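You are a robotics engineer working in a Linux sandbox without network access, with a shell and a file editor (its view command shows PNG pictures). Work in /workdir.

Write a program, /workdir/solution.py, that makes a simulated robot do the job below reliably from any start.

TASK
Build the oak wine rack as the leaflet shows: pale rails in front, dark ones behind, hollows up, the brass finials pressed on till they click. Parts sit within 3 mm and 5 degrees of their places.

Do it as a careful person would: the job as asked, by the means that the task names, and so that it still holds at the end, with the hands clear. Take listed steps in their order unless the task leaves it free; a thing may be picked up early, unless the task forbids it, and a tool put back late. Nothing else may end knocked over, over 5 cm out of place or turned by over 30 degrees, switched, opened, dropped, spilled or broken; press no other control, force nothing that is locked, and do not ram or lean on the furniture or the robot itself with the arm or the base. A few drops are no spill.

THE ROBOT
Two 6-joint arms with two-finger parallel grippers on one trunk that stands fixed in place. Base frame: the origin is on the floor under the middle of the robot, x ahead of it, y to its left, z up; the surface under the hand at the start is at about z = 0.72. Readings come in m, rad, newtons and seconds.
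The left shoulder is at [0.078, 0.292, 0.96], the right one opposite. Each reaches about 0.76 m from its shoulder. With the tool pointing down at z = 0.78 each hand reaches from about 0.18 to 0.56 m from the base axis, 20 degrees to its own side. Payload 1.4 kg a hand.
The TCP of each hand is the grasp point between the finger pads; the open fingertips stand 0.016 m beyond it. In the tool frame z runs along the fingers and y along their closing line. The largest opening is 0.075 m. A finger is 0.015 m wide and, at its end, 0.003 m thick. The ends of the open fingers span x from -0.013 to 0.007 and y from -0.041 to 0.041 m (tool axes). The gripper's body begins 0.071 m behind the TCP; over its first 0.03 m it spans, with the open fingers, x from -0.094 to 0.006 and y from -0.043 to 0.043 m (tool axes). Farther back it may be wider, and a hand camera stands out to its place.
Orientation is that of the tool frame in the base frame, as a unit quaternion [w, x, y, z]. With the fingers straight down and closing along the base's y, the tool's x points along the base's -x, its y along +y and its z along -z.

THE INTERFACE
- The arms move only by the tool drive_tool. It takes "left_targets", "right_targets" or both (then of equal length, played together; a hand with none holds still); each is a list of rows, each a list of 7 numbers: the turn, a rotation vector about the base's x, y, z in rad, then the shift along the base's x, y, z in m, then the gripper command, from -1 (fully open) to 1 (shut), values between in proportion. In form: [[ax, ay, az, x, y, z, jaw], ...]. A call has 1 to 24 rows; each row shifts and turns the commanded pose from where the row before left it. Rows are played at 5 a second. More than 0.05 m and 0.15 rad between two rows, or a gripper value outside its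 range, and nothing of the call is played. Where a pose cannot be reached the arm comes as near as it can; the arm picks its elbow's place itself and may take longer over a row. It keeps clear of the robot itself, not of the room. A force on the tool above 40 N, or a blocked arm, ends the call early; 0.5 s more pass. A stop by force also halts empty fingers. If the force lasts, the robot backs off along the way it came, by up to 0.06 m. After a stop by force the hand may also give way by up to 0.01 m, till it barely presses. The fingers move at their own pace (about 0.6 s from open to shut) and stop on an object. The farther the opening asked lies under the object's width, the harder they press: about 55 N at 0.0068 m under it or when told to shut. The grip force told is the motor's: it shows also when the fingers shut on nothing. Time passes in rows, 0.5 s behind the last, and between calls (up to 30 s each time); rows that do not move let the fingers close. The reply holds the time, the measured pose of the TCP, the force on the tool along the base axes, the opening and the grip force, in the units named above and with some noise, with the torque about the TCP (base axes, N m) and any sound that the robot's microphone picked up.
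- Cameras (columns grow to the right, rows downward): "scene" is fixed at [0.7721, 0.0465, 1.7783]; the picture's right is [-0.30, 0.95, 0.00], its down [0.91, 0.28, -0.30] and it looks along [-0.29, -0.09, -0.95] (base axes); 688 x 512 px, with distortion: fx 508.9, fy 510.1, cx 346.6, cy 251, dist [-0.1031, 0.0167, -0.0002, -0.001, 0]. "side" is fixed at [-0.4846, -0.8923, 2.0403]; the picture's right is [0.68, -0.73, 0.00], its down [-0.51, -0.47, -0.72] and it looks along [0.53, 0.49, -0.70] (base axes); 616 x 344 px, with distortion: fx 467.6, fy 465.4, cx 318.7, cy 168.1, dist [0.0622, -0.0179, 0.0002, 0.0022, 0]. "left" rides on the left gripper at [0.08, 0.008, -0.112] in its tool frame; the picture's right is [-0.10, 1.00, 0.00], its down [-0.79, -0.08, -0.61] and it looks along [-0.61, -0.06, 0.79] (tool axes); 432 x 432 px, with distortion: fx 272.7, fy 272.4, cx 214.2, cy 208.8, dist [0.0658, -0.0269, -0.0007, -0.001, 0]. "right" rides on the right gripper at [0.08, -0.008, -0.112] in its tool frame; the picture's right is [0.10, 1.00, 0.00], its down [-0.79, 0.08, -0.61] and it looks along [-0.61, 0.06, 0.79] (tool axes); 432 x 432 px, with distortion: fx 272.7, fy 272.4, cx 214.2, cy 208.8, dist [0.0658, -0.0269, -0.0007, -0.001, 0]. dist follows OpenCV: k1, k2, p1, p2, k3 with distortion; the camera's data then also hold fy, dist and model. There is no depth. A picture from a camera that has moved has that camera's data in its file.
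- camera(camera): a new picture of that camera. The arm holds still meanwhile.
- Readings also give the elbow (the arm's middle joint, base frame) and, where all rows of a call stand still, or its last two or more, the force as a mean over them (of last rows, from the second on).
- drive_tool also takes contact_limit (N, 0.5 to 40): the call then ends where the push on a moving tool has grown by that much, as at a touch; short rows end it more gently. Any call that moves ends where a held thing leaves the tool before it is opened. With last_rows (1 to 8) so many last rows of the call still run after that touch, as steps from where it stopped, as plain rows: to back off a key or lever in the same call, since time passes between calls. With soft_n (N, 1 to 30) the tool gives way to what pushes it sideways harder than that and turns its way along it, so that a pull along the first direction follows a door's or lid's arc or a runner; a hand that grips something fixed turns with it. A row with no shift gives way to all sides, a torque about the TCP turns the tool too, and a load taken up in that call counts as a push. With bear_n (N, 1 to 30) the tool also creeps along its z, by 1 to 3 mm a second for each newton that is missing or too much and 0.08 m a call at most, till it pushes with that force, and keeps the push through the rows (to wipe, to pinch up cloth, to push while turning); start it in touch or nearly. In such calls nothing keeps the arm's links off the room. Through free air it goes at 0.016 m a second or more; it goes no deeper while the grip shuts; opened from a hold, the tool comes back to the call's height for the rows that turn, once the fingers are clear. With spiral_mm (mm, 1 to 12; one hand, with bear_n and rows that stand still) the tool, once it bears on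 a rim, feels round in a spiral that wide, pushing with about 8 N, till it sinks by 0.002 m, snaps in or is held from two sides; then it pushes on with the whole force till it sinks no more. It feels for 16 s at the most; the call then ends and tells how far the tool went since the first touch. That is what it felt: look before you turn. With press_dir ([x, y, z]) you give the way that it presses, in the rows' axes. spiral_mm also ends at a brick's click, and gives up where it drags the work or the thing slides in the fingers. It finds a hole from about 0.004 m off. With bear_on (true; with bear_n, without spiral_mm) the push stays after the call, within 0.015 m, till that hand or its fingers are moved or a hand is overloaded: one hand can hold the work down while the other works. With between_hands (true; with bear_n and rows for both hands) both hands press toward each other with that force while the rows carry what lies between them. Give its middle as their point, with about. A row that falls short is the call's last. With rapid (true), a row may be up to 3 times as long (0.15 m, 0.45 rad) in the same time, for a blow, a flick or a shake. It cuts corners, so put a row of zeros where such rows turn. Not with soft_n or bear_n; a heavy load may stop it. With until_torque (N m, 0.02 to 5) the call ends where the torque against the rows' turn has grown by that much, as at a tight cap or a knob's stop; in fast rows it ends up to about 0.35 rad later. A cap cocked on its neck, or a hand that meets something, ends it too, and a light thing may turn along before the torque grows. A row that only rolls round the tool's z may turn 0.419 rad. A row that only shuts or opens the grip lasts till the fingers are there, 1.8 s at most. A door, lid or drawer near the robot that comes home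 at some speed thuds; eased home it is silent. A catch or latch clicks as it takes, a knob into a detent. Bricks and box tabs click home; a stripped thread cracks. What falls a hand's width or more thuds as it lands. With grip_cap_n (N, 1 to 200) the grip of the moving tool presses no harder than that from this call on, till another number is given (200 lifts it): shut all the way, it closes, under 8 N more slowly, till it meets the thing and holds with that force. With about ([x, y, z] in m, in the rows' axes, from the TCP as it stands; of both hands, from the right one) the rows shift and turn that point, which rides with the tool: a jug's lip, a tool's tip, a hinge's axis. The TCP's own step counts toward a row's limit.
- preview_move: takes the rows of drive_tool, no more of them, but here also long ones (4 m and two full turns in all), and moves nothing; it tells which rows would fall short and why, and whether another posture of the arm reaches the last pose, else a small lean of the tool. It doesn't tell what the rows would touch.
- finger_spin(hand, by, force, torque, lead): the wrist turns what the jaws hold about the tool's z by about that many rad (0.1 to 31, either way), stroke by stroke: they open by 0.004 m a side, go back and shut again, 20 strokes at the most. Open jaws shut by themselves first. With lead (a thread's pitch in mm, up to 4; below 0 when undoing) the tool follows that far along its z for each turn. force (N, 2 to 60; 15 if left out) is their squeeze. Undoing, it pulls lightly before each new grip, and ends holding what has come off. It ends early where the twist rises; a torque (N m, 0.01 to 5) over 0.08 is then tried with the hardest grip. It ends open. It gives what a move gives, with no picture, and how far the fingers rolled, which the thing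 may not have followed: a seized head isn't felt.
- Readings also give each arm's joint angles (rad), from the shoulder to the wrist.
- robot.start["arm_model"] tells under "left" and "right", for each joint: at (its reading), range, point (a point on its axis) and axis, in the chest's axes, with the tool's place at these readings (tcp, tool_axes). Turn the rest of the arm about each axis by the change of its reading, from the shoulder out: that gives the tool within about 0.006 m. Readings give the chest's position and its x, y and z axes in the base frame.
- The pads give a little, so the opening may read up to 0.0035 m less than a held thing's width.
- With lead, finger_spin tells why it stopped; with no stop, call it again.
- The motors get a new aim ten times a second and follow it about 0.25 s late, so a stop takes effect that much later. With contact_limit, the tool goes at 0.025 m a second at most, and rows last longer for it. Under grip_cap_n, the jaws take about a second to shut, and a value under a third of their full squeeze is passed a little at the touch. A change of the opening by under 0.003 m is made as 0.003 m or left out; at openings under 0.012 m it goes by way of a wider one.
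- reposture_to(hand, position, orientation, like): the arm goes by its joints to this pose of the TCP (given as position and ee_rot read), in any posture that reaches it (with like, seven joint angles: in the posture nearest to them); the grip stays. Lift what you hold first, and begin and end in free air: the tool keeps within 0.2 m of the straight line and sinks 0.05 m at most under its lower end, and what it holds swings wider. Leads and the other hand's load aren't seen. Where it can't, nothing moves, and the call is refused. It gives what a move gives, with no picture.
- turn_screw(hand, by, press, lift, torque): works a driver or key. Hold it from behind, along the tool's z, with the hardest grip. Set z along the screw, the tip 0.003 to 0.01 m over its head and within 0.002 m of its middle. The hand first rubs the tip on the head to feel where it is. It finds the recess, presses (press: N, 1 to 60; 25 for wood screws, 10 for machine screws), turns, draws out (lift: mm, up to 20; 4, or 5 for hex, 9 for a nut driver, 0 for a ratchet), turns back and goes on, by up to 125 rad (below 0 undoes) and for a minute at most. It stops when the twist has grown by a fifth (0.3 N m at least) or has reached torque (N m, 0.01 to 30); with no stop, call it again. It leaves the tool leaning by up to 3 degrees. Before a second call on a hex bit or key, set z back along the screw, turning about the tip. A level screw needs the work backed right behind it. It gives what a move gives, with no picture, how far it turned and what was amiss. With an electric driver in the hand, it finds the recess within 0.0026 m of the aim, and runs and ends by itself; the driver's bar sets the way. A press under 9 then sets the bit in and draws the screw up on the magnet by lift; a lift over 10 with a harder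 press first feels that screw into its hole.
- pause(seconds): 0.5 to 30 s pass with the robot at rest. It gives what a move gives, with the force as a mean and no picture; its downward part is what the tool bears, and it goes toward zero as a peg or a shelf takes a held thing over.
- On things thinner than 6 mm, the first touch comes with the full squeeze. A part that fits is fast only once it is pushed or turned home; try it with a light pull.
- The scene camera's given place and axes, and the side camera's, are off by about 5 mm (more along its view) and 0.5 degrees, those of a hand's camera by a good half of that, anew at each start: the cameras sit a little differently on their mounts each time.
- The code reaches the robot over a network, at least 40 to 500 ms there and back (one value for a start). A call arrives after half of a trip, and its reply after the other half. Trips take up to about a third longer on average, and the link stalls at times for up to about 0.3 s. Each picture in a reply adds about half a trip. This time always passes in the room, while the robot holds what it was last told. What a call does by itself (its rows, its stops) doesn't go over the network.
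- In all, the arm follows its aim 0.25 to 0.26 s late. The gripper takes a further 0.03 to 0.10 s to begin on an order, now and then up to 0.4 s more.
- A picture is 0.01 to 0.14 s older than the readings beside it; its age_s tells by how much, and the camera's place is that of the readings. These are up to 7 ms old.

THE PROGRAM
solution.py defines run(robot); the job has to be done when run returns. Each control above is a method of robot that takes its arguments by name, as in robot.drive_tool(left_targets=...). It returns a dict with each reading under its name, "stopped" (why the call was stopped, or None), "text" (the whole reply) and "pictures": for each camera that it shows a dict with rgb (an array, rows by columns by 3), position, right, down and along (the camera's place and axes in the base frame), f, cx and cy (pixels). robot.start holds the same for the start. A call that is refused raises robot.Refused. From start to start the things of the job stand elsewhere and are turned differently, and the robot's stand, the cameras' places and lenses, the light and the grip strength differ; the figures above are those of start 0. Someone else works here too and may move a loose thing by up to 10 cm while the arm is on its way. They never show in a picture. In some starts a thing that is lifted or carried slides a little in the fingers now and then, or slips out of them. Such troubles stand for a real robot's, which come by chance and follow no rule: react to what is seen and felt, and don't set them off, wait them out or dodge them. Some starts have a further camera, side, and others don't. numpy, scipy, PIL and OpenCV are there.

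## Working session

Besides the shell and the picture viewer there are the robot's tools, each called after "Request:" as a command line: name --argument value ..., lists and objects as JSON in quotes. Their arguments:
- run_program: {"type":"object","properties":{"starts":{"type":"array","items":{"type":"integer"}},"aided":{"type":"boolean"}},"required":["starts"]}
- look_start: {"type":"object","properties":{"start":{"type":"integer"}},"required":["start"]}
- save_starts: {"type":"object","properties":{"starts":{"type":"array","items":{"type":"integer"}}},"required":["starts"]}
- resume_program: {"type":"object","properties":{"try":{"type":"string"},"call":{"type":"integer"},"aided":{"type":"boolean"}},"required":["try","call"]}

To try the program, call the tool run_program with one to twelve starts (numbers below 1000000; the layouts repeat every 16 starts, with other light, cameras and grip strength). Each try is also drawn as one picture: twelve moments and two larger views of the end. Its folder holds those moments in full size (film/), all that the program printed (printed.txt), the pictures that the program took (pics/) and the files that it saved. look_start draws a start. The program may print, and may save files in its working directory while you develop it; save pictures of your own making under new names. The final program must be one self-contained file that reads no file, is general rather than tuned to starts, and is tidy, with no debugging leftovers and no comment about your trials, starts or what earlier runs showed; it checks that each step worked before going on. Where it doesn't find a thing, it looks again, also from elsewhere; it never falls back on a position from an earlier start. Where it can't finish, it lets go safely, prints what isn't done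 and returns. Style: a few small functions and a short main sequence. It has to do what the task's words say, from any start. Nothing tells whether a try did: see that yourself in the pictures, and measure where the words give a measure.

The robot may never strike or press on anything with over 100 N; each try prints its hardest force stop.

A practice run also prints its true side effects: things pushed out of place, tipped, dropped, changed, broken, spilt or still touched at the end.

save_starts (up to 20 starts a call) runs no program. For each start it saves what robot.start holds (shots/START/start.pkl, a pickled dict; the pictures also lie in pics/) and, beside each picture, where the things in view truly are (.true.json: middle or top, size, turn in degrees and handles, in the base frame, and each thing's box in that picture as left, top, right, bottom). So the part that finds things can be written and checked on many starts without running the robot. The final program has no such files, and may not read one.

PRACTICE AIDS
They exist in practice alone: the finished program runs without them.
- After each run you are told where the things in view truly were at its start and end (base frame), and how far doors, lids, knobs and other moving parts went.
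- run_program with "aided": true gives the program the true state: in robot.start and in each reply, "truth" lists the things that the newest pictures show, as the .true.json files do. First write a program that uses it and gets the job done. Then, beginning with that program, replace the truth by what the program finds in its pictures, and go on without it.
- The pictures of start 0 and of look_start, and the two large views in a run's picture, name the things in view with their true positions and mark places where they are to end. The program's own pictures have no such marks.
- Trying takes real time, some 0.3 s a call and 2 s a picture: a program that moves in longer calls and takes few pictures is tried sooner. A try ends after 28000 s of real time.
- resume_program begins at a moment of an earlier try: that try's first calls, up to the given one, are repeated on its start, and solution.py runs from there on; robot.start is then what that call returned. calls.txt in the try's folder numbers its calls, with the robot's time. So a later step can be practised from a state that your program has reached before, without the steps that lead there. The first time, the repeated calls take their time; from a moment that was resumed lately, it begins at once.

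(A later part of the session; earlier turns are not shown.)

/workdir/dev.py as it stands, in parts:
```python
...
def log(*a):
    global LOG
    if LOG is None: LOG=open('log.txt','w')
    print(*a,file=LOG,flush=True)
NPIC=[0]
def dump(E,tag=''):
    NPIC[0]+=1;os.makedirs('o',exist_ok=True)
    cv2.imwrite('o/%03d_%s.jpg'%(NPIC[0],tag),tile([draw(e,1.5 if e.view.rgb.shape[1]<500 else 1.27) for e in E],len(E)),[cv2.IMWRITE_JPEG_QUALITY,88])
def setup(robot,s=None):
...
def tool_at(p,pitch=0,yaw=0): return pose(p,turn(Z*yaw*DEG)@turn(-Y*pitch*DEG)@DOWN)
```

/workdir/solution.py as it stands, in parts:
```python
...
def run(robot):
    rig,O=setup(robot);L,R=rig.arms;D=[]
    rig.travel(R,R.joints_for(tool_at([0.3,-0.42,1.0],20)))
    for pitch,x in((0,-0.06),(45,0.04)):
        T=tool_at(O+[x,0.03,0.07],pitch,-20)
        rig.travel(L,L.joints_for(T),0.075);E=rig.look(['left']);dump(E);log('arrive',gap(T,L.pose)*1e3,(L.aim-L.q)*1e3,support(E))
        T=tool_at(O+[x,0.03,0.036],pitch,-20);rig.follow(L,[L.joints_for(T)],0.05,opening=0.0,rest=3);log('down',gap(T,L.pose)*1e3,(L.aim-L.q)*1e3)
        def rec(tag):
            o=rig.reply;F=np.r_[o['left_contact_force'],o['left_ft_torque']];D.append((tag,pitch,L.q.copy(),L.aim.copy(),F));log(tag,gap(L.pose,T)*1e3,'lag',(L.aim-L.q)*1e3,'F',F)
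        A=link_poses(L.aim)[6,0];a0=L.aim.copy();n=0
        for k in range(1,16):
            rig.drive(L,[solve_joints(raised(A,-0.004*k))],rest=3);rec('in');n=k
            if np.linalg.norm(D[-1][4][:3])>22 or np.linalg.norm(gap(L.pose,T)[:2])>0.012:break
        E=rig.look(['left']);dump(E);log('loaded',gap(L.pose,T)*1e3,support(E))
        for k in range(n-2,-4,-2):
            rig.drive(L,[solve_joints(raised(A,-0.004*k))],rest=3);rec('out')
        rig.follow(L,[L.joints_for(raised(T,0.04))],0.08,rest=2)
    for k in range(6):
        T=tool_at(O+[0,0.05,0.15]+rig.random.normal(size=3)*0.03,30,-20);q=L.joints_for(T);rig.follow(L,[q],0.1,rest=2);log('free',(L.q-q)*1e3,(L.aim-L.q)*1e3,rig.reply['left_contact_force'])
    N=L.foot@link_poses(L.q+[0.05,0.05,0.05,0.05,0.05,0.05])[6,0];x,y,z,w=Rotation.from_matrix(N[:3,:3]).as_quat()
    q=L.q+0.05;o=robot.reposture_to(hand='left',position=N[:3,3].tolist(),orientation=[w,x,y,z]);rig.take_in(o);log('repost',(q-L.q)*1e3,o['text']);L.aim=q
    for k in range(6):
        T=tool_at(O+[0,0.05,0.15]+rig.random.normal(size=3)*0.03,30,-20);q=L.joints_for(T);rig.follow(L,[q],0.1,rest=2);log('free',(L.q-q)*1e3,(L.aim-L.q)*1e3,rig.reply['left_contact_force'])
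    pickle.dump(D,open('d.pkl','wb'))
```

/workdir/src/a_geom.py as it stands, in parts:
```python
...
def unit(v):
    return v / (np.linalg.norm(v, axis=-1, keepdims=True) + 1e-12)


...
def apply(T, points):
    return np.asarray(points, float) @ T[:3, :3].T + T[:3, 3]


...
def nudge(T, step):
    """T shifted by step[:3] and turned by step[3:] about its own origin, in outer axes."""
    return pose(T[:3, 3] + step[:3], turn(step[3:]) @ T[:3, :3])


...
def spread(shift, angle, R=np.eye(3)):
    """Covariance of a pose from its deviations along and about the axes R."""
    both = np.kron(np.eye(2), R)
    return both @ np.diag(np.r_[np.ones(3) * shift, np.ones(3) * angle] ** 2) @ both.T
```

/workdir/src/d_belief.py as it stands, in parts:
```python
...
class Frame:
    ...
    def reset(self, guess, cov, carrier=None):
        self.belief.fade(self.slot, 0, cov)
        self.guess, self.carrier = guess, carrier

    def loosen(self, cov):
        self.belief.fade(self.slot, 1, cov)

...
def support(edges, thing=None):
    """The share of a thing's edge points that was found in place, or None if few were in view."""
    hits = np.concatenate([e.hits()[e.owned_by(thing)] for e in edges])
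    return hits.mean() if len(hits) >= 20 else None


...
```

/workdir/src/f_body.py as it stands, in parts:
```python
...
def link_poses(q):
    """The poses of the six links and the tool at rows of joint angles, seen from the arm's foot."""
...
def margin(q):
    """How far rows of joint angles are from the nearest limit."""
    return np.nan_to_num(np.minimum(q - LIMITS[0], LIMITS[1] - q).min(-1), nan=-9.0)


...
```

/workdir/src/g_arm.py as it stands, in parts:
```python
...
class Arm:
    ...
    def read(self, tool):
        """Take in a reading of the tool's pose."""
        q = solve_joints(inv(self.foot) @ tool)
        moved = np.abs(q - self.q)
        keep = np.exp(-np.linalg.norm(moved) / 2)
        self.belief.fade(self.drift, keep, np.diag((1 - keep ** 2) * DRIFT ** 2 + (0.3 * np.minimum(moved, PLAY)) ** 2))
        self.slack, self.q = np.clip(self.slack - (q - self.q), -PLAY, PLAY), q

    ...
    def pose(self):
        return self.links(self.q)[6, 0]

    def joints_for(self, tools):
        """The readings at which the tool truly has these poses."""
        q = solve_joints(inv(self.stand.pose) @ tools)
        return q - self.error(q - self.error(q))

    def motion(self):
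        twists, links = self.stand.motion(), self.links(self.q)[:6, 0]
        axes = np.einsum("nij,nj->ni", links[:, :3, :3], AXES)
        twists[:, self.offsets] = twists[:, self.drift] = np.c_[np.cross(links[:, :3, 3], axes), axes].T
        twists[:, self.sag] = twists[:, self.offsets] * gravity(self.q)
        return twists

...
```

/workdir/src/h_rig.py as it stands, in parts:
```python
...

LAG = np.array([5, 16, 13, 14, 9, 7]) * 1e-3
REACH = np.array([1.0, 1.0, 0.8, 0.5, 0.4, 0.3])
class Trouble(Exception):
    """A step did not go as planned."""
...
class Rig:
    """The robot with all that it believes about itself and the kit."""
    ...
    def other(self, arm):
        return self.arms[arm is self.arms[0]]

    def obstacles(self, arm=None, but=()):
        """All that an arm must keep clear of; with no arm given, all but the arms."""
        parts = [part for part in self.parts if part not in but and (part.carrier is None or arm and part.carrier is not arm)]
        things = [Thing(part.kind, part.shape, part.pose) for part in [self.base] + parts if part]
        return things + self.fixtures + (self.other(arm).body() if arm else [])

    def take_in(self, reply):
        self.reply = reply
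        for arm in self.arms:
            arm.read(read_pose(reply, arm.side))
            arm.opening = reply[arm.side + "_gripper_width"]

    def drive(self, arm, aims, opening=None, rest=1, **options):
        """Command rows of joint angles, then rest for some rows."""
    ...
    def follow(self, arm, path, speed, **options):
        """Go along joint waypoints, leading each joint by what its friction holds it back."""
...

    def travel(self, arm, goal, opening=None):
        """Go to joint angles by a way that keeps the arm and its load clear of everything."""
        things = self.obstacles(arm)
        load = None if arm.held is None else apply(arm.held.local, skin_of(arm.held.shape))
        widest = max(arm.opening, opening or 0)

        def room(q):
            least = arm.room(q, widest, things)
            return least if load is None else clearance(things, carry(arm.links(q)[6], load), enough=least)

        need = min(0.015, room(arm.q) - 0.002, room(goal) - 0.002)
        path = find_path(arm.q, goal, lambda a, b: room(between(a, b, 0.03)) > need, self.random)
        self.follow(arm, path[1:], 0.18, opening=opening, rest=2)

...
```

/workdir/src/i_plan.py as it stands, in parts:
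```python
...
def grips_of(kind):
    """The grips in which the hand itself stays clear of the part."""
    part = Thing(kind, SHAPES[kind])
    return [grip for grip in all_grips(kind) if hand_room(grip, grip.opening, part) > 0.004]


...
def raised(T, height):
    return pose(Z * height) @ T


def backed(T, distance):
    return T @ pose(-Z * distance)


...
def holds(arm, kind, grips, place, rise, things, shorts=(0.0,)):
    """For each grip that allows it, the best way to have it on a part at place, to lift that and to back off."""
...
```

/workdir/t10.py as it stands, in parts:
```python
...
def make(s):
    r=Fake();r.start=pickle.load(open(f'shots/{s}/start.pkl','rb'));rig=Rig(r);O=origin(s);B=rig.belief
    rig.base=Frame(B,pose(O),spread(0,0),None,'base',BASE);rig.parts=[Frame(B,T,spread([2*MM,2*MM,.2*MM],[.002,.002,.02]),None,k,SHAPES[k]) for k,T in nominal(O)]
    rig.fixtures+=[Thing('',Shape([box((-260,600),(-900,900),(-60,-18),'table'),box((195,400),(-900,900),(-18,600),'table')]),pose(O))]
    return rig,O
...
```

Request:
run_program --starts '[0]'

```text
start 0: the program crashed; ended at 5 s after 1 calls; force stops 0; side effects: none; picture: runs/006_start0/film.png
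truly, at the start (base frame, m): pale neck rail middle [0.45, 0.09, 0.75], turned 0.0 degrees; dark bottle rail middle [0.45, -0.27, 0.75], turned 0.0 degrees; turned post middle [0.55, 0.262, 0.793], turned -90.0 degrees; turned post middle [0.488, 0.262, 0.793], turned -90.0 degrees; turned post middle [0.426, 0.262, 0.793], turned -90.0 degrees; turned post middle [0.364, 0.262, 0.793], turned -90.0 degrees; pale neck rail middle [0.45, 0.146, 0.75], turned 0.0 degrees; dark bottle rail middle [0.45, -0.326, 0.75], turned 0.0 degrees; turned post middle [0.55, -0.442, 0.793], turned -90.0 degrees; turned post middle [0.488, -0.442, 0.793], turned -90.0 degrees; turned post middle [0.426, -0.442, 0.793], turned -90.0 degrees; turned post middle [0.364, -0.442, 0.793], turned -90.0 degrees; pale neck rail middle [0.45, 0.202, 0.75], turned 0.0 degrees; dark bottle rail middle [0.45, -0.382, 0.75], turned 0.0 degrees; side tie middle [0.307, 0.02, 0.751], turned 0.0 degrees; side tie middle [0.307, -0.2, 0.751], turned 0.0 degrees
truly, at the end (base frame, m): pale neck rail middle [0.45, 0.09, 0.75], turned 0.0 degrees; dark bottle rail middle [0.45, -0.27, 0.75], turned 0.0 degrees; turned post middle [0.55, 0.262, 0.793], turned -90.0 degrees; turned post middle [0.488, 0.262, 0.793], turned -90.0 degrees; turned post middle [0.426, 0.262, 0.793], turned -90.0 degrees; turned post middle [0.364, 0.262, 0.793], turned -90.0 degrees; pale neck rail middle [0.45, 0.146, 0.75], turned 0.0 degrees; dark bottle rail middle [0.45, -0.326, 0.75], turned 0.0 degrees; turned post middle [0.55, -0.442, 0.793], turned -90.0 degrees; turned post middle [0.488, -0.442, 0.793], turned -90.0 degrees; turned post middle [0.426, -0.442, 0.793], turned -90.0 degrees; turned post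 middle [0.364, -0.442, 0.793], turned -90.0 degrees; pale neck rail middle [0.45, 0.202, 0.75], turned 0.0 degrees; dark bottle rail middle [0.45, -0.382, 0.75], turned 0.0 degrees; side tie middle [0.307, 0.02, 0.751], turned 0.0 degrees; side tie middle [0.307, -0.2, 0.751], turned 0.0 degrees
Traceback (most recent call last):
  File "solution.py", line 7, in run
    rig.travel(L,L.joints_for(T),0.075);E=rig.look(['left']);dump(E);log('arrive',gap(T,L.pose)*1e3,(L.aim-L.q)*1e3,support(E))
    ~~~~~~~~~~^^^^^^^^^^^^^^^^^^^^^^^^^
  File "/workdir/src/h_rig.py", line 115, in travel
    path = find_path(arm.q, goal, lambda a, b: room(between(a, b, 0.03)) > need, self.random)
  File "/workdir/src/h_rig.py", line 18, in find_path
    if free(start, goal):
       ~~~~^^^^^^^^^^^^^
  File "/workdir/src/h_rig.py", line 115, in <lambda>
    path = find_path(arm.q, goal, lambda a, b: room(between(a, b, 0.03)) > need, self.random)
                                                    ~~~~~~~^^^^^^^^^^^^
  File "/workdir/src/h_rig.py", line 13, in between
    return np.linspace(a, b, int(np.linalg.norm((b - a) * REACH) / step) + 2)
                             ~~~^^^^^^^^^^^^^^^^^^^^^^^^^^^^^^^^^^^^^^^^
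ValueError: cannot convert float NaN to integer
```

```bash
cd /workdir && export OMP_NUM_THREADS=1 && python - <<'E'
exec(open('t10.py').read().split("if __name__")[0]);exec(open('dev.py').read())
rig,O=make(0);L=rig.arms[0]
for pitch,x in((10,-0.06),(15,-0.05),(45,0.04)):
  for y in(0.03,0.06):
    for yaw in(-20,-40):print(pitch,y,yaw,[round(float(margin(L.joints_for(tool_at(O+[x,y,z],pitch,yaw)))),2) for z in(0.07,-0.03)],L.room(L.joints_for(tool_at(O+[x,y,.036],pitch,yaw)),0,rig.obstacles()))
E
sed -i 's/((0,-0.06),(45,0.04))/((15,-0.05),(45,0.04))/; s/pitch,-20/pitch,-40/g; s/\[x,0.03,/[x,0.06,/g; s/O+\[0,0.05,0.15\]/O+[-0.02,0.12,0.17]/g' solution.py; cat runs/006_start0/log.txt
```

```text
10 0.03 -20 [0.49, 0.72] 0.0033143627969697623
10 0.03 -40 [0.5, 0.71] 0.0033143627969696512
10 0.06 -20 [0.6, 0.85] 0.0033143627969696512
10 0.06 -40 [0.61, 0.87] 0.0033143627969696512
15 0.03 -20 [0.64, 0.84] 0.003062862986208538
15 0.03 -40 [0.67, 0.86] 0.003062862986208538
15 0.06 -20 [0.73, 0.96] 0.003062862986208538
15 0.06 -40 [0.76, 0.96] 0.00306286298620876
45 0.03 -20 [1.18, 0.94] 0.004290097423302587
45 0.03 -40 [1.2, 0.96] -0.010722018606956664
45 0.06 -20 [1.25, 1.0] -0.013583990167888004
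45 0.06 -40 [1.26, 1.01] 0.004290097423302698
left 0.9041720990873533 [-4.19 -1.38  3.02 -0.38 -3.33  1.87]
right 0.840162089149032 [ 2.43 -2.74  1.79  3.    3.77 -1.25]
```

Request:
run_program --starts '[0]' --aided true

```text
start 0: the program ran to its end; ended at 92 s after 57 calls; force stops 0; side effects: none; picture: runs/007_start0/film.png
truly, at the start (base frame, m): pale neck rail middle [0.45, 0.09, 0.75], turned 0.0 degrees; dark bottle rail middle [0.45, -0.27, 0.75], turned 0.0 degrees; turned post middle [0.55, 0.262, 0.793], turned -90.0 degrees; turned post middle [0.488, 0.262, 0.793], turned -90.0 degrees; turned post middle [0.426, 0.262, 0.793], turned -90.0 degrees; turned post middle [0.364, 0.262, 0.793], turned -90.0 degrees; pale neck rail middle [0.45, 0.146, 0.75], turned 0.0 degrees; dark bottle rail middle [0.45, -0.326, 0.75], turned 0.0 degrees; turned post middle [0.55, -0.442, 0.793], turned -90.0 degrees; turned post middle [0.488, -0.442, 0.793], turned -90.0 degrees; turned post middle [0.426, -0.442, 0.793], turned -90.0 degrees; turned post middle [0.364, -0.442, 0.793], turned -90.0 degrees; pale neck rail middle [0.45, 0.202, 0.75], turned 0.0 degrees; dark bottle rail middle [0.45, -0.382, 0.75], turned 0.0 degrees; side tie middle [0.307, 0.02, 0.751], turned 0.0 degrees; side tie middle [0.307, -0.2, 0.751], turned 0.0 degrees
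truly, at the end (base frame, m): pale neck rail middle [0.45, 0.09, 0.75], turned 0.0 degrees; dark bottle rail middle [0.45, -0.27, 0.75], turned 0.0 degrees; turned post middle [0.55, 0.262, 0.793], turned -90.0 degrees; turned post middle [0.488, 0.262, 0.793], turned -90.0 degrees; turned post middle [0.426, 0.262, 0.793], turned -90.0 degrees; turned post middle [0.364, 0.262, 0.793], turned -90.0 degrees; pale neck rail middle [0.45, 0.146, 0.75], turned 0.0 degrees; dark bottle rail middle [0.45, -0.326, 0.75], turned 0.0 degrees; turned post middle [0.55, -0.442, 0.793], turned -90.0 degrees; turned post middle [0.488, -0.442, 0.793], turned -90.0 degrees; turned post middle [0.426, -0.442, 0.793], turned -90.0 degrees; turned post middle [0.364, -0.442, 0.793], turned -90.0 degrees; pale neck rail middle [0.45, 0.202, 0.75], turned 0.0 degrees; dark bottle rail middle [0.45, -0.382, 0.75], turned 0.0 degrees; side tie middle [0.307, 0.02, 0.751], turned 0.0 degrees; side tie middle [0.307, -0.2, 0.751], turned 0.0 degrees
```

```bash
cd /workdir && cat runs/007_start0/log.txt
```

```text
left 0.9041720990873533 [-4.19 -1.38  3.02 -0.38 -3.33  1.87]
right 0.840162089149032 [ 2.43 -2.74  1.79  3.    3.77 -1.25]
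arrive [ -8.31  -6.61   2.12 -11.11   1.86  -3.62] [ -4.66  16.61 -19.63  -3.21   9.14   9.16] 0.696
down [ 0.35 -0.59  2.28 -4.1  -0.67 -1.67] [ -4.39  10.37  10.68 -11.83  -6.64  -2.67]
in [-0.38  0.53 -2.52  3.81  1.    3.28] lag [ -4.61  17.09  14.19 -21.97  -6.84  -1.  ] F [ 0.6  -0.6   4.6   0.02  0.01 -0.04]
in [-0.4   0.54 -2.68  3.68  0.91  3.41] lag [ -4.47  24.44  16.5  -31.63  -6.88  -0.86] F [-0.2   0.1   6.3   0.05  0.02  0.01]
in [-0.5   0.64 -3.28  3.68  0.91  3.42] lag [ -4.47  31.54  17.59 -39.82  -6.88  -0.87] F [-1.    0.5   7.7   0.06  0.05  0.  ]
in [-0.64  0.66 -3.5   3.7   0.98  3.25] lag [ -4.23  39.49  19.18 -49.18  -6.6   -3.14] F [-1.4   1.8   9.2   0.02  0.06 -0.01]
in [-0.66  0.58 -3.74  3.69  0.98  3.1 ] lag [ -4.08  46.55  21.65 -58.71  -6.64  -3.  ] F [-0.6   1.6  10.5   0.02  0.04  0.01]
in [-0.92  0.53 -4.13  4.27  1.59  2.66] lag [ -3.63  53.71  25.21 -69.44  -6.77  -2.56] F [-0.6   3.   10.3   0.1   0.06 -0.04]
in [-0.87  0.49 -4.31  4.16  1.48  2.66] lag [ -3.78  61.44  25.96 -77.92  -6.73  -2.71] F [-2.8   1.8  13.    0.04  0.11 -0.04]
in [-1.04  0.56 -4.73  4.76  2.13  2.52] lag [ -3.48  68.82  28.24 -87.58  -6.81  -2.42] F [-3.1   3.4  13.9   0.08  0.09  0.01]
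in [-1.06  0.38 -4.95  4.55  1.89  2.23] lag [ -3.19  76.74  29.04 -96.3   -6.89  -2.14] F [-3.6   5.3  15.3   0.06  0.05 -0.02]
in [-0.9   0.24 -5.22  3.6   0.87  2.22] lag [  -3.49   85.39   27.14 -103.05   -6.8    -2.44] F [-5.2   6.   15.7   0.1   0.09 -0.04]
in [-1.01  0.31 -5.54  3.93  1.49  2.9 ] lag [  -3.74   93.32   28.35 -112.37   -7.08   -0.17] F [-5.7   5.3  17.2   0.1   0.08  0.  ]
in [-1.1   0.3  -6.14  4.41  2.68  2.8 ] lag [  -4.19  100.21   31.28 -123.98   -6.13   -0.47] F [-5.    5.2  17.7   0.14  0.1  -0.02]
in [-1.13  0.3  -6.45  4.63  3.1   2.77] lag [  -3.67  108.28   31.75 -132.61   -6.01   -1.85] F [-5.9   6.   20.5   0.11  0.05 -0.05]
loaded [-1.01  0.69 -3.23  2.56  2.19  1.03] 0.6478494623655914
out [-0.63  0.33 -2.65  2.34  1.96  1.03] lag [  -3.35   89.81   35.28 -117.68   -6.09   -1.55] F [-3.5   4.7  17.9   0.08  0.1  -0.01]
out [-0.82  0.5  -2.5   3.29  2.98  1.05] lag [  -3.64   73.92   34.67 -101.17   -6.01   -1.83] F [-2.3   3.3  15.5   0.15  0.13 -0.02]
out [-0.94  0.61 -2.28  3.68  3.4   1.06] lag [ -3.79  58.35  32.09 -83.03  -5.97  -1.97] F [-1.6   2.5  12.4   0.08  0.1  -0.03]
out [-0.94  0.6  -1.48  3.4   3.09  1.06] lag [ -3.8   44.    28.04 -64.62  -5.97  -1.98] F [-0.1   0.8   9.7   0.08  0.08  0.  ]
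out [-0.98  0.64 -0.98  3.37  3.07  1.06] lag [ -3.95  29.58  23.25 -45.41  -5.93  -2.12] F [-0.5   0.2   6.7   0.07  0.1   0.01]
out [-0.86  0.52 -0.46  2.29  1.91  1.05] lag [ -3.62  16.35  14.73 -21.59  -6.77  -2.55] F [ 1.3   0.1   5.2   0.02  0.04 -0.02]
out [-0.92  0.57 -0.07  3.05  2.74  1.07] lag [-4.09  1.02 11.54 -5.13 -5.89 -2.26] F [-0.8   1.2   0.3  -0.02  0.    0.  ]
out [-1.39  1.    0.59  4.15  3.91  1.09] lag [-3.82 -9.54  0.19 14.14 -6.94 -2.12] F [ 0.    0.8  -0.1  -0.02 -0.03 -0.04]
arrive [  3.02   0.34  12.13 -21.74 -17.02  -1.87] [  7.02 -22.55   3.25  -7.52 -13.62   8.27] 0.7078651685393258
down [ 1.78 -2.47  3.38 -5.89 -4.31  0.78] [  2.91  12.55   3.62 -10.34  -9.05   4.43]
in [-1.64  2.09 -5.36  4.32  3.76 -1.73] lag [  3.04  16.93   5.82 -13.85  -7.7    4.57] F [-1.4   0.3   2.8   0.08  0.04  0.02]
in [-0.4   1.3  -5.61  0.12 -2.03 -2.17] lag [  2.65  23.85   5.49 -13.9   -7.15   3.97] F [-0.7   0.8   3.3   0.1   0.01  0.04]
in [  1.53  -0.08  -5.68  -6.65 -11.56  -2.15] lag [  3.68  29.7    5.25  -8.11 -10.02   6.94] F [-1.3   0.8   2.7   0.01  0.02  0.06]
in [  5.12  -2.63  -6.15 -19.27 -29.35  -2.1 ] lag [ 2.96 30.76  6.27 12.51 -7.25  5.52] F [-1.1   1.4   3.5   0.01  0.04  0.04]
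in [  7.44  -4.28  -6.22 -27.67 -41.17  -2.07] lag [ 3.69 35.59  4.94 22.6  -9.45  5.76] F [-1.7   0.1   3.   -0.01 -0.01  0.02]
in [  9.76  -5.94  -6.87 -35.43 -52.11  -2.04] lag [ 3.64 38.64  6.55 32.1  -9.36  6.28] F [-1.2   0.    3.8   0.03 -0.04  0.06]
in [ 12.71  -8.03  -7.16 -46.29 -67.4   -2.  ] lag [ 3.03 41.09  5.92 48.91 -7.17  4.61] F [-1.5   1.    4.2   0.01 -0.02  0.01]
loaded [ 14.5   -7.21  -5.05 -47.67 -64.8   -5.24] 0.6049586776859505
out [ 14.51  -7.2   -5.02 -48.97 -63.91  -6.25] lag [ 1.94 21.42  7.78 67.28 -4.61  4.77] F [ 0.8   0.2   3.    0.   -0.05  0.02]
out [ 12.99  -6.12  -4.87 -43.09 -55.63  -6.14] lag [ 2.22  5.42  8.99 72.44 -6.55  5.15] F [ 0.3  -1.3   2.1  -0.03 -0.08  0.04]
out [  8.67  -3.05  -4.15 -27.32 -33.44  -5.83] lag [ 3.48 -2.53  8.71 53.49 -8.13  6.03] F [ 0.5   0.1   0.3  -0.05 -0.06  0.  ]
out [  5.02  -0.45  -3.51 -13.72 -14.31  -5.55] lag [  2.69 -12.58   8.92  40.1   -7.58   6.  ] F [ 0.3  -0.7   0.   -0.02 -0.1   0.01]
out [ 1.8   1.84 -2.45 -2.85  0.98 -5.34] lag [  2.43 -22.14   4.27  33.6   -7.73   5.58] F [ 1.4  -0.5  -0.8  -0.02 -0.09  0.06]
free [  0.55   4.2  -11.09  14.93  -4.8    1.86] [ -5.55 -20.2   -1.91  -0.93  13.8   -8.86] [-0.2, 0.4, -1.3]
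free [-0.72  2.56 -7.43 -2.24 -1.17 -0.68] [ -4.28  13.44  -5.57 -11.76  10.17  -6.32] [-2.5, 2.5, -2.0]
free [-0.64  5.06 -5.88  6.44  3.86 -6.37] [  5.64  10.94  18.88 -20.44 -12.86  13.37] [0.3, -0.7, 0.7]
free [ 1.35  6.26  1.48  9.2   0.61 -0.57] [ -6.35 -22.26  11.52   4.8    8.39  -6.43] [1.2, -0.4, 0.3]
free [-1.48  2.46 -0.71  3.17 -0.6  -6.99] [ -3.52 -18.46  13.71 -17.17   9.6   -0.01] [1.7, -0.9, 0.6]
free [ 0.37  4.87 -2.62  7.39  4.63 -2.27] [  4.63  11.13 -10.38   6.61 -13.63   9.27] [-3.0, 1.2, 0.4]
repost [ 2.39 15.    3.22 13.03 10.06  4.36] clock: 81.9
left_position: [0.4239, 0.0471, 0.8715]
left_ee_rot: [0.226, 0.139, 0.964, -0.001]
left_contact_force: [1.8, -0.7, 0.7]
left_ft_torque: [-0.03, 0.01, -0.01]
left_gripper_width: 0.0
left_grasp_force: 42.7
left_joint angles: [0.656, 0.508, 0.0, 1.637, 0.593, 1.787, 0.326]
left_elbow: [0.1782, 0.2088, 1.1911]
right_position: [0.3006, -0.4185, 1.0004]
right_ee_rot: [0.199, 0.008, 0.98, 0.003]
right_contact_force: [0.6, -0.2, 1.2]
right_ft_torque: [0.02, 0.05, -0.01]
right_gripper_width: 0.0749
right_grasp_force: 0.2
right_joint angles: [-0.506, -0.19, 0.0, 1.918, 1.059, 1.377, -0.457]
right_elbow: [0.034, -0.2848, 1.2189]
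chest position: [0.0002, -0.0, 0.9601]
chest axes: [[1.0, 0.0, 0.0], [0.0, 1.0, 0.0], [0.0, 0.0, 1.0]]
free [-0.25  1.66 -7.12 -1.27  3.75 -1.18] [  5.25 -17.66  -5.88 -12.73 -12.75   8.18] [0.4, 0.1, -1.2]
free [-5.3  -5.58  4.78  0.77  3.74 -4.77] [  0.3   21.58 -17.78  13.23   5.26  -2.23] [-2.9, 2.4, -0.4]
free [ 1.31 -1.98  1.33  1.11  0.55  1.75] [  3.69 -14.02  11.67 -15.11  -9.55   5.25] [2.7, -2.1, 0.2]
free [ 4.03  4.94 -1.18  6.87 -4.01  3.6 ] [ -9.03 -20.94  14.18   7.13  13.01 -10.6 ] [1.5, -1.2, -0.6]
free [-3.36 -2.49 10.94 -6.43  3.8  -1.51] [ -3.71 -13.51   2.06  -7.57   5.2    2.58] [-0.1, -0.6, -0.5]
free [ 0.72 -6.    7.93  1.83  2.83  1.28] [  4.28  22.   -20.93  12.17 -11.83   5.72] [-1.4, 0.7, -0.8]
```

```bash
cd /workdir && export OMP_NUM_THREADS=1 && python - <<'E'
exec(open('lib.py').read())
D=pickle.load(open('runs/007_start0/d.pkl','rb'));T=[];L=[]
for tag,p,q,a,F in D:
    l=link_poses(q)[:,0];ax=np.einsum('nij,nj->ni',l[:6,:3,:3],AXES);J=np.c_[np.cross(ax,l[6,:3,3]-l[:6,:3,3]),ax]
    T.append(-J@F);L.append(a-q)
T=np.array(T);L=np.array(L)
for j in range(6):
    k=np.polyfit(L[:,j],T[:,j],1);print(j,k,(T[:,j]-np.polyval(k,L[:,j])).std(),L[:,j].std())
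import json;print(json.load(open('shots/0/pics/000_scene.true.json'))['things'][:3])
E
python - <<'E'
p='/workdir/src/g_arm.py';s=open(p).read()
s=s.replace('''    def motion(self):
        twists, links = self.stand.motion(), self.links(self.q)[:6, 0]
        axes = np.einsum("nij,nj->ni", links[:, :3, :3], AXES)
        twists[:, self.offsets] = twists[:, self.drift] = np.c_[np.cross(links[:, :3, 3], axes), axes].T
''','''    def jacobian(self, point):
        """Shift of a point on the tool, and its turn, per radian of each joint."""
        links = self.links(self.q)[:6, 0]
        axes = np.einsum("nij,nj->ni", links[:, :3, :3], AXES)
        return np.c_[np.cross(axes, point - links[:, :3, 3]), axes].T

    def motion(self):
        twists = self.stand.motion()
        twists[:, self.offsets] = twists[:, self.drift] = self.jacobian(np.zeros(3))
''')
open(p,'w').write(s)
p='/workdir/src/h_rig.py';s=open(p).read()
s=s.replace("LAG = np.array([5, 16, 13, 14, 9, 7]) * 1e-3","LAG = np.array([4.5, 17, 14, 13, 10, 7]) * 1e-3\nJERK = np.array([1.2, 3, 3, 2.5, 2, 2]) * 1e-3\nSTIFFNESS = np.array([80, 80, 80, 10, 10, 10])")
s=s.replace('''    def travel(self''','''    def slide(self, arm, goal, speed=0.06, **options):
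        """Go in a straight line to a true pose of the tool."""
        tool = arm.pose
        path = arm.joints_for(np.array([nudge(tool, share * gap(goal, tool)) for share in np.linspace(0.2, 1, 5)]))
        if margin(path).min() < 0:
            raise Trouble("out of reach")
        self.follow(arm, path, speed, **options)

    def step(self, arm, change):
        """Turn some joints a little, and leave the others stuck."""
        lead, sign = arm.aim - arm.q, np.sign(change)
        onward = sign * lead > 0.4 * LAG
        self.drive(arm, [arm.aim + np.where(onward | (sign == 0), change, change + 0.85 * sign * LAG - lead)], rest=2)

    def settle(self, arm, errors, tolerance):
        """Shrink errors, given with their slopes by the joints, by the few joints whose jerks cost least."""
        for _ in range(10):
            error, J = errors()
            if np.linalg.norm(error) < tolerance:
                break
            plans = []
            for used in itertools.product((0, 1), repeat=6):
                change = np.linalg.solve((J * used).T @ (J * used) + 0.03 ** 2 * np.eye(6), (J * used).T @ error)
                jerks = J * used * JERK * np.where(change * (arm.aim - arm.q) > 0, 1, 1.5)
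                plans.append((((error - J @ change) ** 2).sum() + (jerks ** 2).sum(), change))
            change = min(plans[1:], key=lambda plan: plan[0])[1]
            self.step(arm, np.where(np.abs(change) > 1e-6, change, 0))
        return np.linalg.norm(errors()[0])

    def settle_at(self, arm, goal, tolerance=0.0018):
        weights = np.repeat([1, 0.06], 3)
        return self.settle(arm, lambda: (gap(goal, arm.pose) * weights, arm.jacobian(arm.pose[:3, 3]) * weights[:, None]), tolerance)

    def anchor(self, arm):
        """Command the arm by an absolute pose, so that its command is known again."""
        q = np.clip(arm.q, LIMITS[0] + 0.02, LIMITS[1] - 0.02)
        tool = arm.foot @ link_poses(q)[6, 0]
        quaternion = np.roll(Rotation.from_matrix(tool[:3, :3]).as_quat(), 1)
        self.take_in(self.robot.reposture_to(hand=arm.side, position=tool[:3, 3].tolist(), orientation=quaternion.tolist()))
        arm.aim = q

    def travel(self''')
open(p,'w').write(s)
E
cat > src/j_skills.py <<'E'
# ---------------------------------------------------------------- taking and fitting parts

RESTING = spread([2 * MM, 2 * MM, 0.2 * MM], [0.003, 0.003, 0.02])


@dataclass(eq=False)
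class Seat:
    """A place in the rack: the kind of part, the pegs that it goes over, and how deep."""
    kind: str
    pegs: list
    tier: int
    depth: float
    part: Frame = None


def rack_seats():
    """The leaflet's steps in order; within a step, the back comes first."""
    seats = []
    for tier in range(3):
        seats += [Seat("dark rail", [0, 1], tier, 42 * MM), Seat("pale rail", [2, 3], tier, 42 * MM)]
        seats += [Seat("post", [k], tier, 18 * MM) for k in range(4) if tier < 2]
    return seats + [Seat("tie", [k, k + 2], 2, 18 * MM) for k in (0, 1)] + [Seat("finial", [k], 2, 10 * MM) for k in range(4)]


def peg_tips(rig, seat):
    if seat.tier == 0:
        return apply(rig.base.pose, [np.array([*PEGS[k], 58]) * MM for k in seat.pegs])
    posts = [s.part for k in seat.pegs for s in rig.seats if (s.kind, s.pegs, s.tier) == ("post", [k], seat.tier - 1)]
    return np.array([apply(post.pose, Z * 76 * MM) for post in posts])


def seated_pose(rig, seat):
    """Where the part belongs, going by the pegs as they stand."""
    tips, up = peg_tips(rig, seat), rig.base.pose[:3, 2]
    along = tips[0] - tips[-1] if len(tips) > 1 else rig.base.pose[:3, 0]
    across = unit(np.cross(up, along))
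    return pose(tips.mean(0) - up * (seat.depth + SHAPES[seat.kind].bounds[0, 2]), np.array([np.cross(across, up), across, up]).T)


def mouths(part):
    """The lower openings of a part's holes."""
    half = {"tie": 80 * MM, "pale rail": 110 * MM, "dark rail": 110 * MM}.get(part.kind, 0)
    T = part.pose
    return apply(T, [[x, 0, part.shape.bounds[0, 2] * np.sign(T[2, 2])] for x in ((-half, half) if half else (0,))])


def grasp(rig, arm, part, hold):
    """Shut the fingers on a part that lies between them; from then on it rides with the hand."""
    rig.drive(arm, [arm.aim], hold.grip.width + 0.002, rest=0)
    rig.drive(arm, [arm.aim], 0.0, rest=2)
    if abs(arm.opening + 0.001 - hold.grip.width) > 0.004:
        raise Trouble(f"the {part.kind} is not between the fingers")
    off = gap(inv(hold.tool), inv(arm.pose) @ part.pose)
    local = nudge(inv(hold.tool), -off * [1, 0, 1, 0, 1, 0])
    part.reset(local, spread([1.5 * MM, 0.7 * MM, 1.5 * MM], np.array([1, 2, 1]) * DEG), arm)
    arm.held = part


def close_in(rig, part, hold):
    """Bring the open fingers round a part, looking at it on the way."""
    arm = hold.arm
    rig.travel(arm, arm.joints_for(backed(part.pose @ hold.tool, 0.045)), hold.grip.opening)
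    for back in (0.018, 0.0):
        if (support(rig.look([arm.side], [part]), part) or 0) < 0.45:
            raise Trouble(f"the {part.kind} is not where it was")
        rig.slide(arm, backed(part.pose @ hold.tool, back), rest=2)
    rig.settle_at(arm, part.pose @ hold.tool)


def pick(rig, part, hold):
    arm = hold.arm
    part.loosen(RESTING)
    close_in(rig, part, hold)
    grasp(rig, arm, part, hold)
    rig.slide(arm, raised(arm.pose, 0.04), rest=2)
    rig.look([arm.side], [part])


def aim_errors(rig, arm, seat, height):
    """How far the holes would miss the pegs if the shoulder alone lowered them; also their height and tilt."""
    part, tips, errors, slopes = arm.held, peg_tips(rig, seat), [], []
    for mouth in mouths(part):
        J = arm.jacobian(mouth)
        miss = min(tips - mouth, key=np.linalg.norm)
        rows = np.array([[1, 0, -J[0, 1] / J[2, 1]], [0, 1, -J[1, 1] / J[2, 1]], [0, 0, 0.4]]) / np.sqrt(len(tips))
        errors.append(rows @ miss + rows[2] * height)
        slopes.append(rows @ J[:3])
    up = part.pose[:3, 2] * np.sign(part.pose[2, 2])
    return np.concatenate(errors + [0.04 * np.cross(up, rig.base.pose[:3, 2])[:2]]), np.vstack(slopes + [0.04 * J[3:5]])


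def sunk(rig, arm, seat):
    """How far each hole has come down over its peg."""
    return peg_tips(rig, seat)[:, 2].mean() - mouths(arm.held)[:, 2]


def engage(rig, arm, seat, twin, cameras):
    """Get the holes of the held part over the pegs' tips and a little way down."""
    part = arm.held
    for _ in range(5):
        rig.slide(arm, raised(seated_pose(rig, seat), seat.depth + 0.006) @ twin @ inv(part.local), 0.04, rest=2)
        for _ in range(4):
            rig.look(cameras, [part])
            if np.linalg.norm(aim_errors(rig, arm, seat, 0.004)[0]) < 0.0011:
                break
            rig.settle(arm, lambda: aim_errors(rig, arm, seat, 0.004), 0.0008)
        lever = -arm.jacobian(part.pose[:3, 3])[2, 1]
        for _ in range(2):
            if sunk(rig, arm, seat).min() < 0.005:
                rig.step(arm, np.eye(6)[1] * (0.007 - sunk(rig, arm, seat).min()) / lever)
        if sunk(rig, arm, seat).min() > 0.004:
            return
    raise Trouble(f"the {part.kind} does not go over its pegs")


def let_go(rig, arm, opening, rests_at):
    part = arm.held
    rig.drive(arm, [arm.aim], opening, rest=2)
    part.reset(rests_at, spread([0.7 * MM, 0.7 * MM, 2 * MM], 0.01))
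    arm.held = None
    rig.slide(arm, backed(arm.pose, 0.045), rest=2)


def place(rig, seat, hold, cameras):
    arm, part = hold.arm, hold.arm.held

    def tool(height):
        return raised(seated_pose(rig, seat), height) @ hold.twin @ inv(part.local)

    rig.travel(arm, arm.joints_for(tool(seat.depth + 0.02)))
    rig.look(cameras, [part])
    engage(rig, arm, seat, hold.twin, cameras)
    rig.slide(arm, tool(hold.short), 0.025, rest=2)
    let_go(rig, arm, hold.grip.opening, seated_pose(rig, seat) @ hold.twin)
    seat.part = part
    return support(rig.look(cameras, [part]), part)
E
cat >> dev.py <<'E'

class Spy:
    def __init__(s,r): s.r=r;s.start=r.start;s.Refused=r.Refused;s.truth=r.start.get('truth')
    def __getattr__(s,n):
        def f(**k):
            o=getattr(s.r,n)(**k)
            if o.get('truth'): s.truth=o['truth']
            if o.get('stopped'): log('   STOP',n,o['stopped'])
            for l in o.get('text','').split('\n'):
                if n!='camera' and not re.match(r'(clock|left|right|chest|truth)',l) and l.strip(): log('   TEXT',l[:300])
            return o
        return f
def true_off(rig,part):
    t=getattr(rig.robot,'truth',None)
    if not t or part.kind=='finial': return ''
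    c=apply(part.pose,part.shape.bounds.mean(0));x=min(t,key=lambda x:np.linalg.norm(x['centre']-c));d=(c-x['centre'])*1e3
    return 'est-true %s tilt %s'%(d,x.get('tilt')) if np.linalg.norm(d)<30 else ''
_look=Rig.look
def look(self,names,watched=()):
    before=[w.pose for w in watched];ab=[a.pose for a in self.arms];t0=time.time()
    E=_look(self,names,watched);dump(E,'_'.join(names))
    log(' look#%d'%NPIC[0],names,[None if support([e]) is None else round(support([e]),2) for e in E],*['%s d%s'%(a.side[0],gap(a.pose,b)*1e3) for a,b in zip(self.arms,ab) if a.side in names],
        *['| %s %s d%s %s'%(w.kind,None if support(E,w) is None else round(support(E,w),2),gap(w.pose,b)*1e3,true_off(self,w)) for w,b in zip(watched,before)])
    return E
Rig.look=look
_step=Rig.step
STEPS=[]
def step(self,arm,change):
    q,l=arm.q.copy(),arm.aim-arm.q;_step(self,arm,change);log('   step want',change*1e3,'got',(arm.q-q)*1e3,'lead',(arm.aim-arm.q)*1e3,'F',self.reply[arm.side+'_contact_force'])
Rig.step=step
_settle=Rig.settle
def settle(self,arm,errors,tol):
    e=errors()[0];r=_settle(self,arm,errors,tol);log('  settle',e*1e3,'->',errors()[0]*1e3);return r
Rig.settle=settle
_slide=Rig.slide
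def slide(self,arm,goal,*a,**k):
    d=gap(goal,arm.pose);_slide(self,arm,goal,*a,**k);log('  slide',d[:3]*1e3,'left',gap(goal,arm.pose)*1e3,'F',self.reply[arm.side+'_contact_force'],'w %.1f'%(arm.opening*1e3))
Rig.slide=slide
_travel=Rig.travel
def travel(self,arm,goal,*a,**k):
    t0=time.process_time();_travel(self,arm,goal,*a,**k);log('  travel',arm.side,'left',(goal-arm.q)*1e3,'cpu %.1f'%(time.process_time()-t0),'clock',self.reply['clock'])
Rig.travel=travel
def desc(h):
    T=h.grip.tool;return '%s p%s z%s y%s c%.2f s%d'%(h.arm.side[0],(T[:3,3]*1e3).round().astype(int),T[:3,2].round(1),T[:3,1].round(1),h.cost,h.short*1e3)
E
cat > solution.py <<'E'
exec(open('/workdir/dev.py').read())
def direct(rig,seat):
    G=grips_of(seat.kind);best=[];goal=seated_pose(rig,seat);used=[s.part for s in rig.seats];O=rig.base.pose[:3,3]
    for arm in rig.arms:
        P=holds(arm,seat.kind,G,goal,seat.depth+0.02,rig.obstacles(),(0,.01,.02,.03) if 'rail' in seat.kind else (0,));idx=[i for i in P if G[i].pickable]
        for part in [p for p in rig.parts if p.kind==seat.kind and p not in used]:
            if idx:
                for j,h in holds(arm,seat.kind,[G[i] for i in idx],part.pose,0.04,rig.obstacles(but=[part])).items():
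                    best.append((h.cost+P[idx[j]].cost+h.grip.cost+(0.5 if (part.pose[1,3]-O[1])*(goal[1,3]-O[1])<-1e-3 else 0),part,h,P[idx[j]]))
    return min(best,key=lambda b:b[0])
def run(robot):
    rig,O=setup(Spy(robot));rig.seats=rack_seats()
    def park(a): rig.travel(a,a.joints_for(tool_at([0.3,0.4*a.sign,1.02],20,-50*a.sign)),0.075)
    for a in rig.arms: rig.anchor(a);park(a);rig.look([a.side])
    for seat in rig.seats[:4]:
        c,part,h,p=direct(rig,seat);log('==',seat.kind,seat.pegs,desc(h),desc(p))
        park(rig.other(h.arm))
        pick(rig,part,h);place(rig,seat,p,[h.arm.side,'scene'])
E
```

```text
0 [34.21 -0.07] 0.28506901846106225 0.0033092314625572106
1 [66.82  0.6 ] 0.7424766417485391 0.033261159305344894
2 [60.67  0.21] 0.3861923094638828 0.01071288066701105
3 [10.04  0.05] 0.3024334585436066 0.05911636925410691
4 [-28.35  -0.22] 0.0930794143525404 0.001071382415258734
5 [ 7.76 -0.03] 0.03690679141060253 0.0036183071059803142
[{'name': 'pale neck rail', 'centre': [0.45, 0.09, 0.75], 'size': [0.25, 0.024, 0.024], 'yaw': 0.0, 'tilt': 0, 'foot_top_z': [0.738, 0.762], 'box': [389, 206, 432, 321]}, {'name': 'dark bottle rail', 'centre': [0.45, -0.27, 0.75], 'size': [0.25, 0.024, 0.024], 'yaw': 0.0, 'tilt': 0, 'foot_top_z': [0.738, 0.762], 'box': [224, 162, 277, 271]}, {'name': 'turned post', 'centre': [0.55, 0.262, 0.793], 'size': [0.024, 0.024, 0.11], 'yaw': -90.0, 'tilt': 0, 'foot_top_z': [0.738, 0.848], 'box': [473, 321, 495, 338]}]
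```

Request:
run_program --starts '[14]' --aided true

```text
start 14: the program crashed; ended at 233 s after 142 calls; force stops 0; side effects: wine rack post3 is still touched; picture: runs/008_start14/film.png
truly, at the start (base frame, m): pale neck rail middle [0.4, 0.19, 0.75], turned 0.0 degrees; dark bottle rail middle [0.4, -0.17, 0.75], turned 0.0 degrees; turned post middle [0.5, 0.362, 0.793], turned -90.0 degrees; turned post middle [0.438, 0.362, 0.793], turned -90.0 degrees; turned post middle [0.376, 0.362, 0.793], turned -90.0 degrees; turned post middle [0.314, 0.362, 0.793], turned -90.0 degrees; pale neck rail middle [0.4, 0.246, 0.75], turned 0.0 degrees; dark bottle rail middle [0.4, -0.226, 0.75], turned 0.0 degrees; turned post middle [0.5, -0.342, 0.793], turned -90.0 degrees; turned post middle [0.438, -0.342, 0.793], turned -90.0 degrees; turned post middle [0.376, -0.342, 0.793], turned -90.0 degrees; turned post middle [0.314, -0.342, 0.793], turned -90.0 degrees; pale neck rail middle [0.4, 0.302, 0.75], turned 0.0 degrees; dark bottle rail middle [0.4, -0.282, 0.75], turned 0.0 degrees; side tie middle [0.257, 0.12, 0.751], turned 0.0 degrees; side tie middle [0.257, -0.1, 0.751], turned 0.0 degrees
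truly, at the end (base frame, m): pale neck rail middle [0.34, 0.01, 0.766], turned -90.0 degrees; dark bottle rail middle [0.5, 0.01, 0.766], turned 90.0 degrees; turned post middle [0.5, 0.362, 0.793], turned -90.0 degrees; turned post middle [0.439, 0.362, 0.793], turned -89.0 degrees; turned post middle [0.438, 0.331, 0.75], turned -102.0 degrees; turned post middle [0.493, 0.151, 0.879], turned 116.0 degrees; pale neck rail middle [0.4, 0.246, 0.75], turned 0.0 degrees; dark bottle rail middle [0.4, -0.226, 0.75], turned 0.0 degrees; turned post middle [0.5, -0.342, 0.793], turned -90.0 degrees; turned post middle [0.438, -0.342, 0.793], turned -90.0 degrees; turned post middle [0.376, -0.342, 0.793], turned -90.0 degrees; turned post middle [0.314, -0.342, 0.793], turned -90.0 degrees; pale neck rail middle [0.4, 0.302, 0.75], turned 0.0 degrees; dark bottle rail middle [0.4, -0.282, 0.75], turned 0.0 degrees; side tie middle [0.257, 0.12, 0.751], turned 0.0 degrees; side tie middle [0.257, -0.1, 0.751], turned 0.0 degrees
Traceback (most recent call last):
  File "solution.py", line 18, in run
    pick(rig,part,h);place(rig,seat,p,[h.arm.side,'scene'])
                     ~~~~~^^^^^^^^^^^^^^^^^^^^^^^^^^^^^^^^^
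  File "/workdir/src/j_skills.py", line 132, in place
    engage(rig, arm, seat, hold.twin, cameras)
    ~~~~~~^^^^^^^^^^^^^^^^^^^^^^^^^^^^^^^^^^^^
  File "/workdir/src/j_skills.py", line 101, in engage
    rig.slide(arm, raised(seated_pose(rig, seat), seat.depth + 0.006) @ twin @ inv(part.local), 0.04, rest=2)
    ~~~~~~~~~^^^^^^^^^^^^^^^^^^^^^^^^^^^^^^^^^^^^^^^^^^^^^^^^^^^^^^^^^^^^^^^^^^^^^^^^^^^^^^^^^^^^^^^^^^^^^^^^
  File "<string>", line 60, in slide
  File "/workdir/src/h_rig.py", line 111, in slide
    raise Trouble("out of reach")
<run_path>.Trouble: out of reach
```

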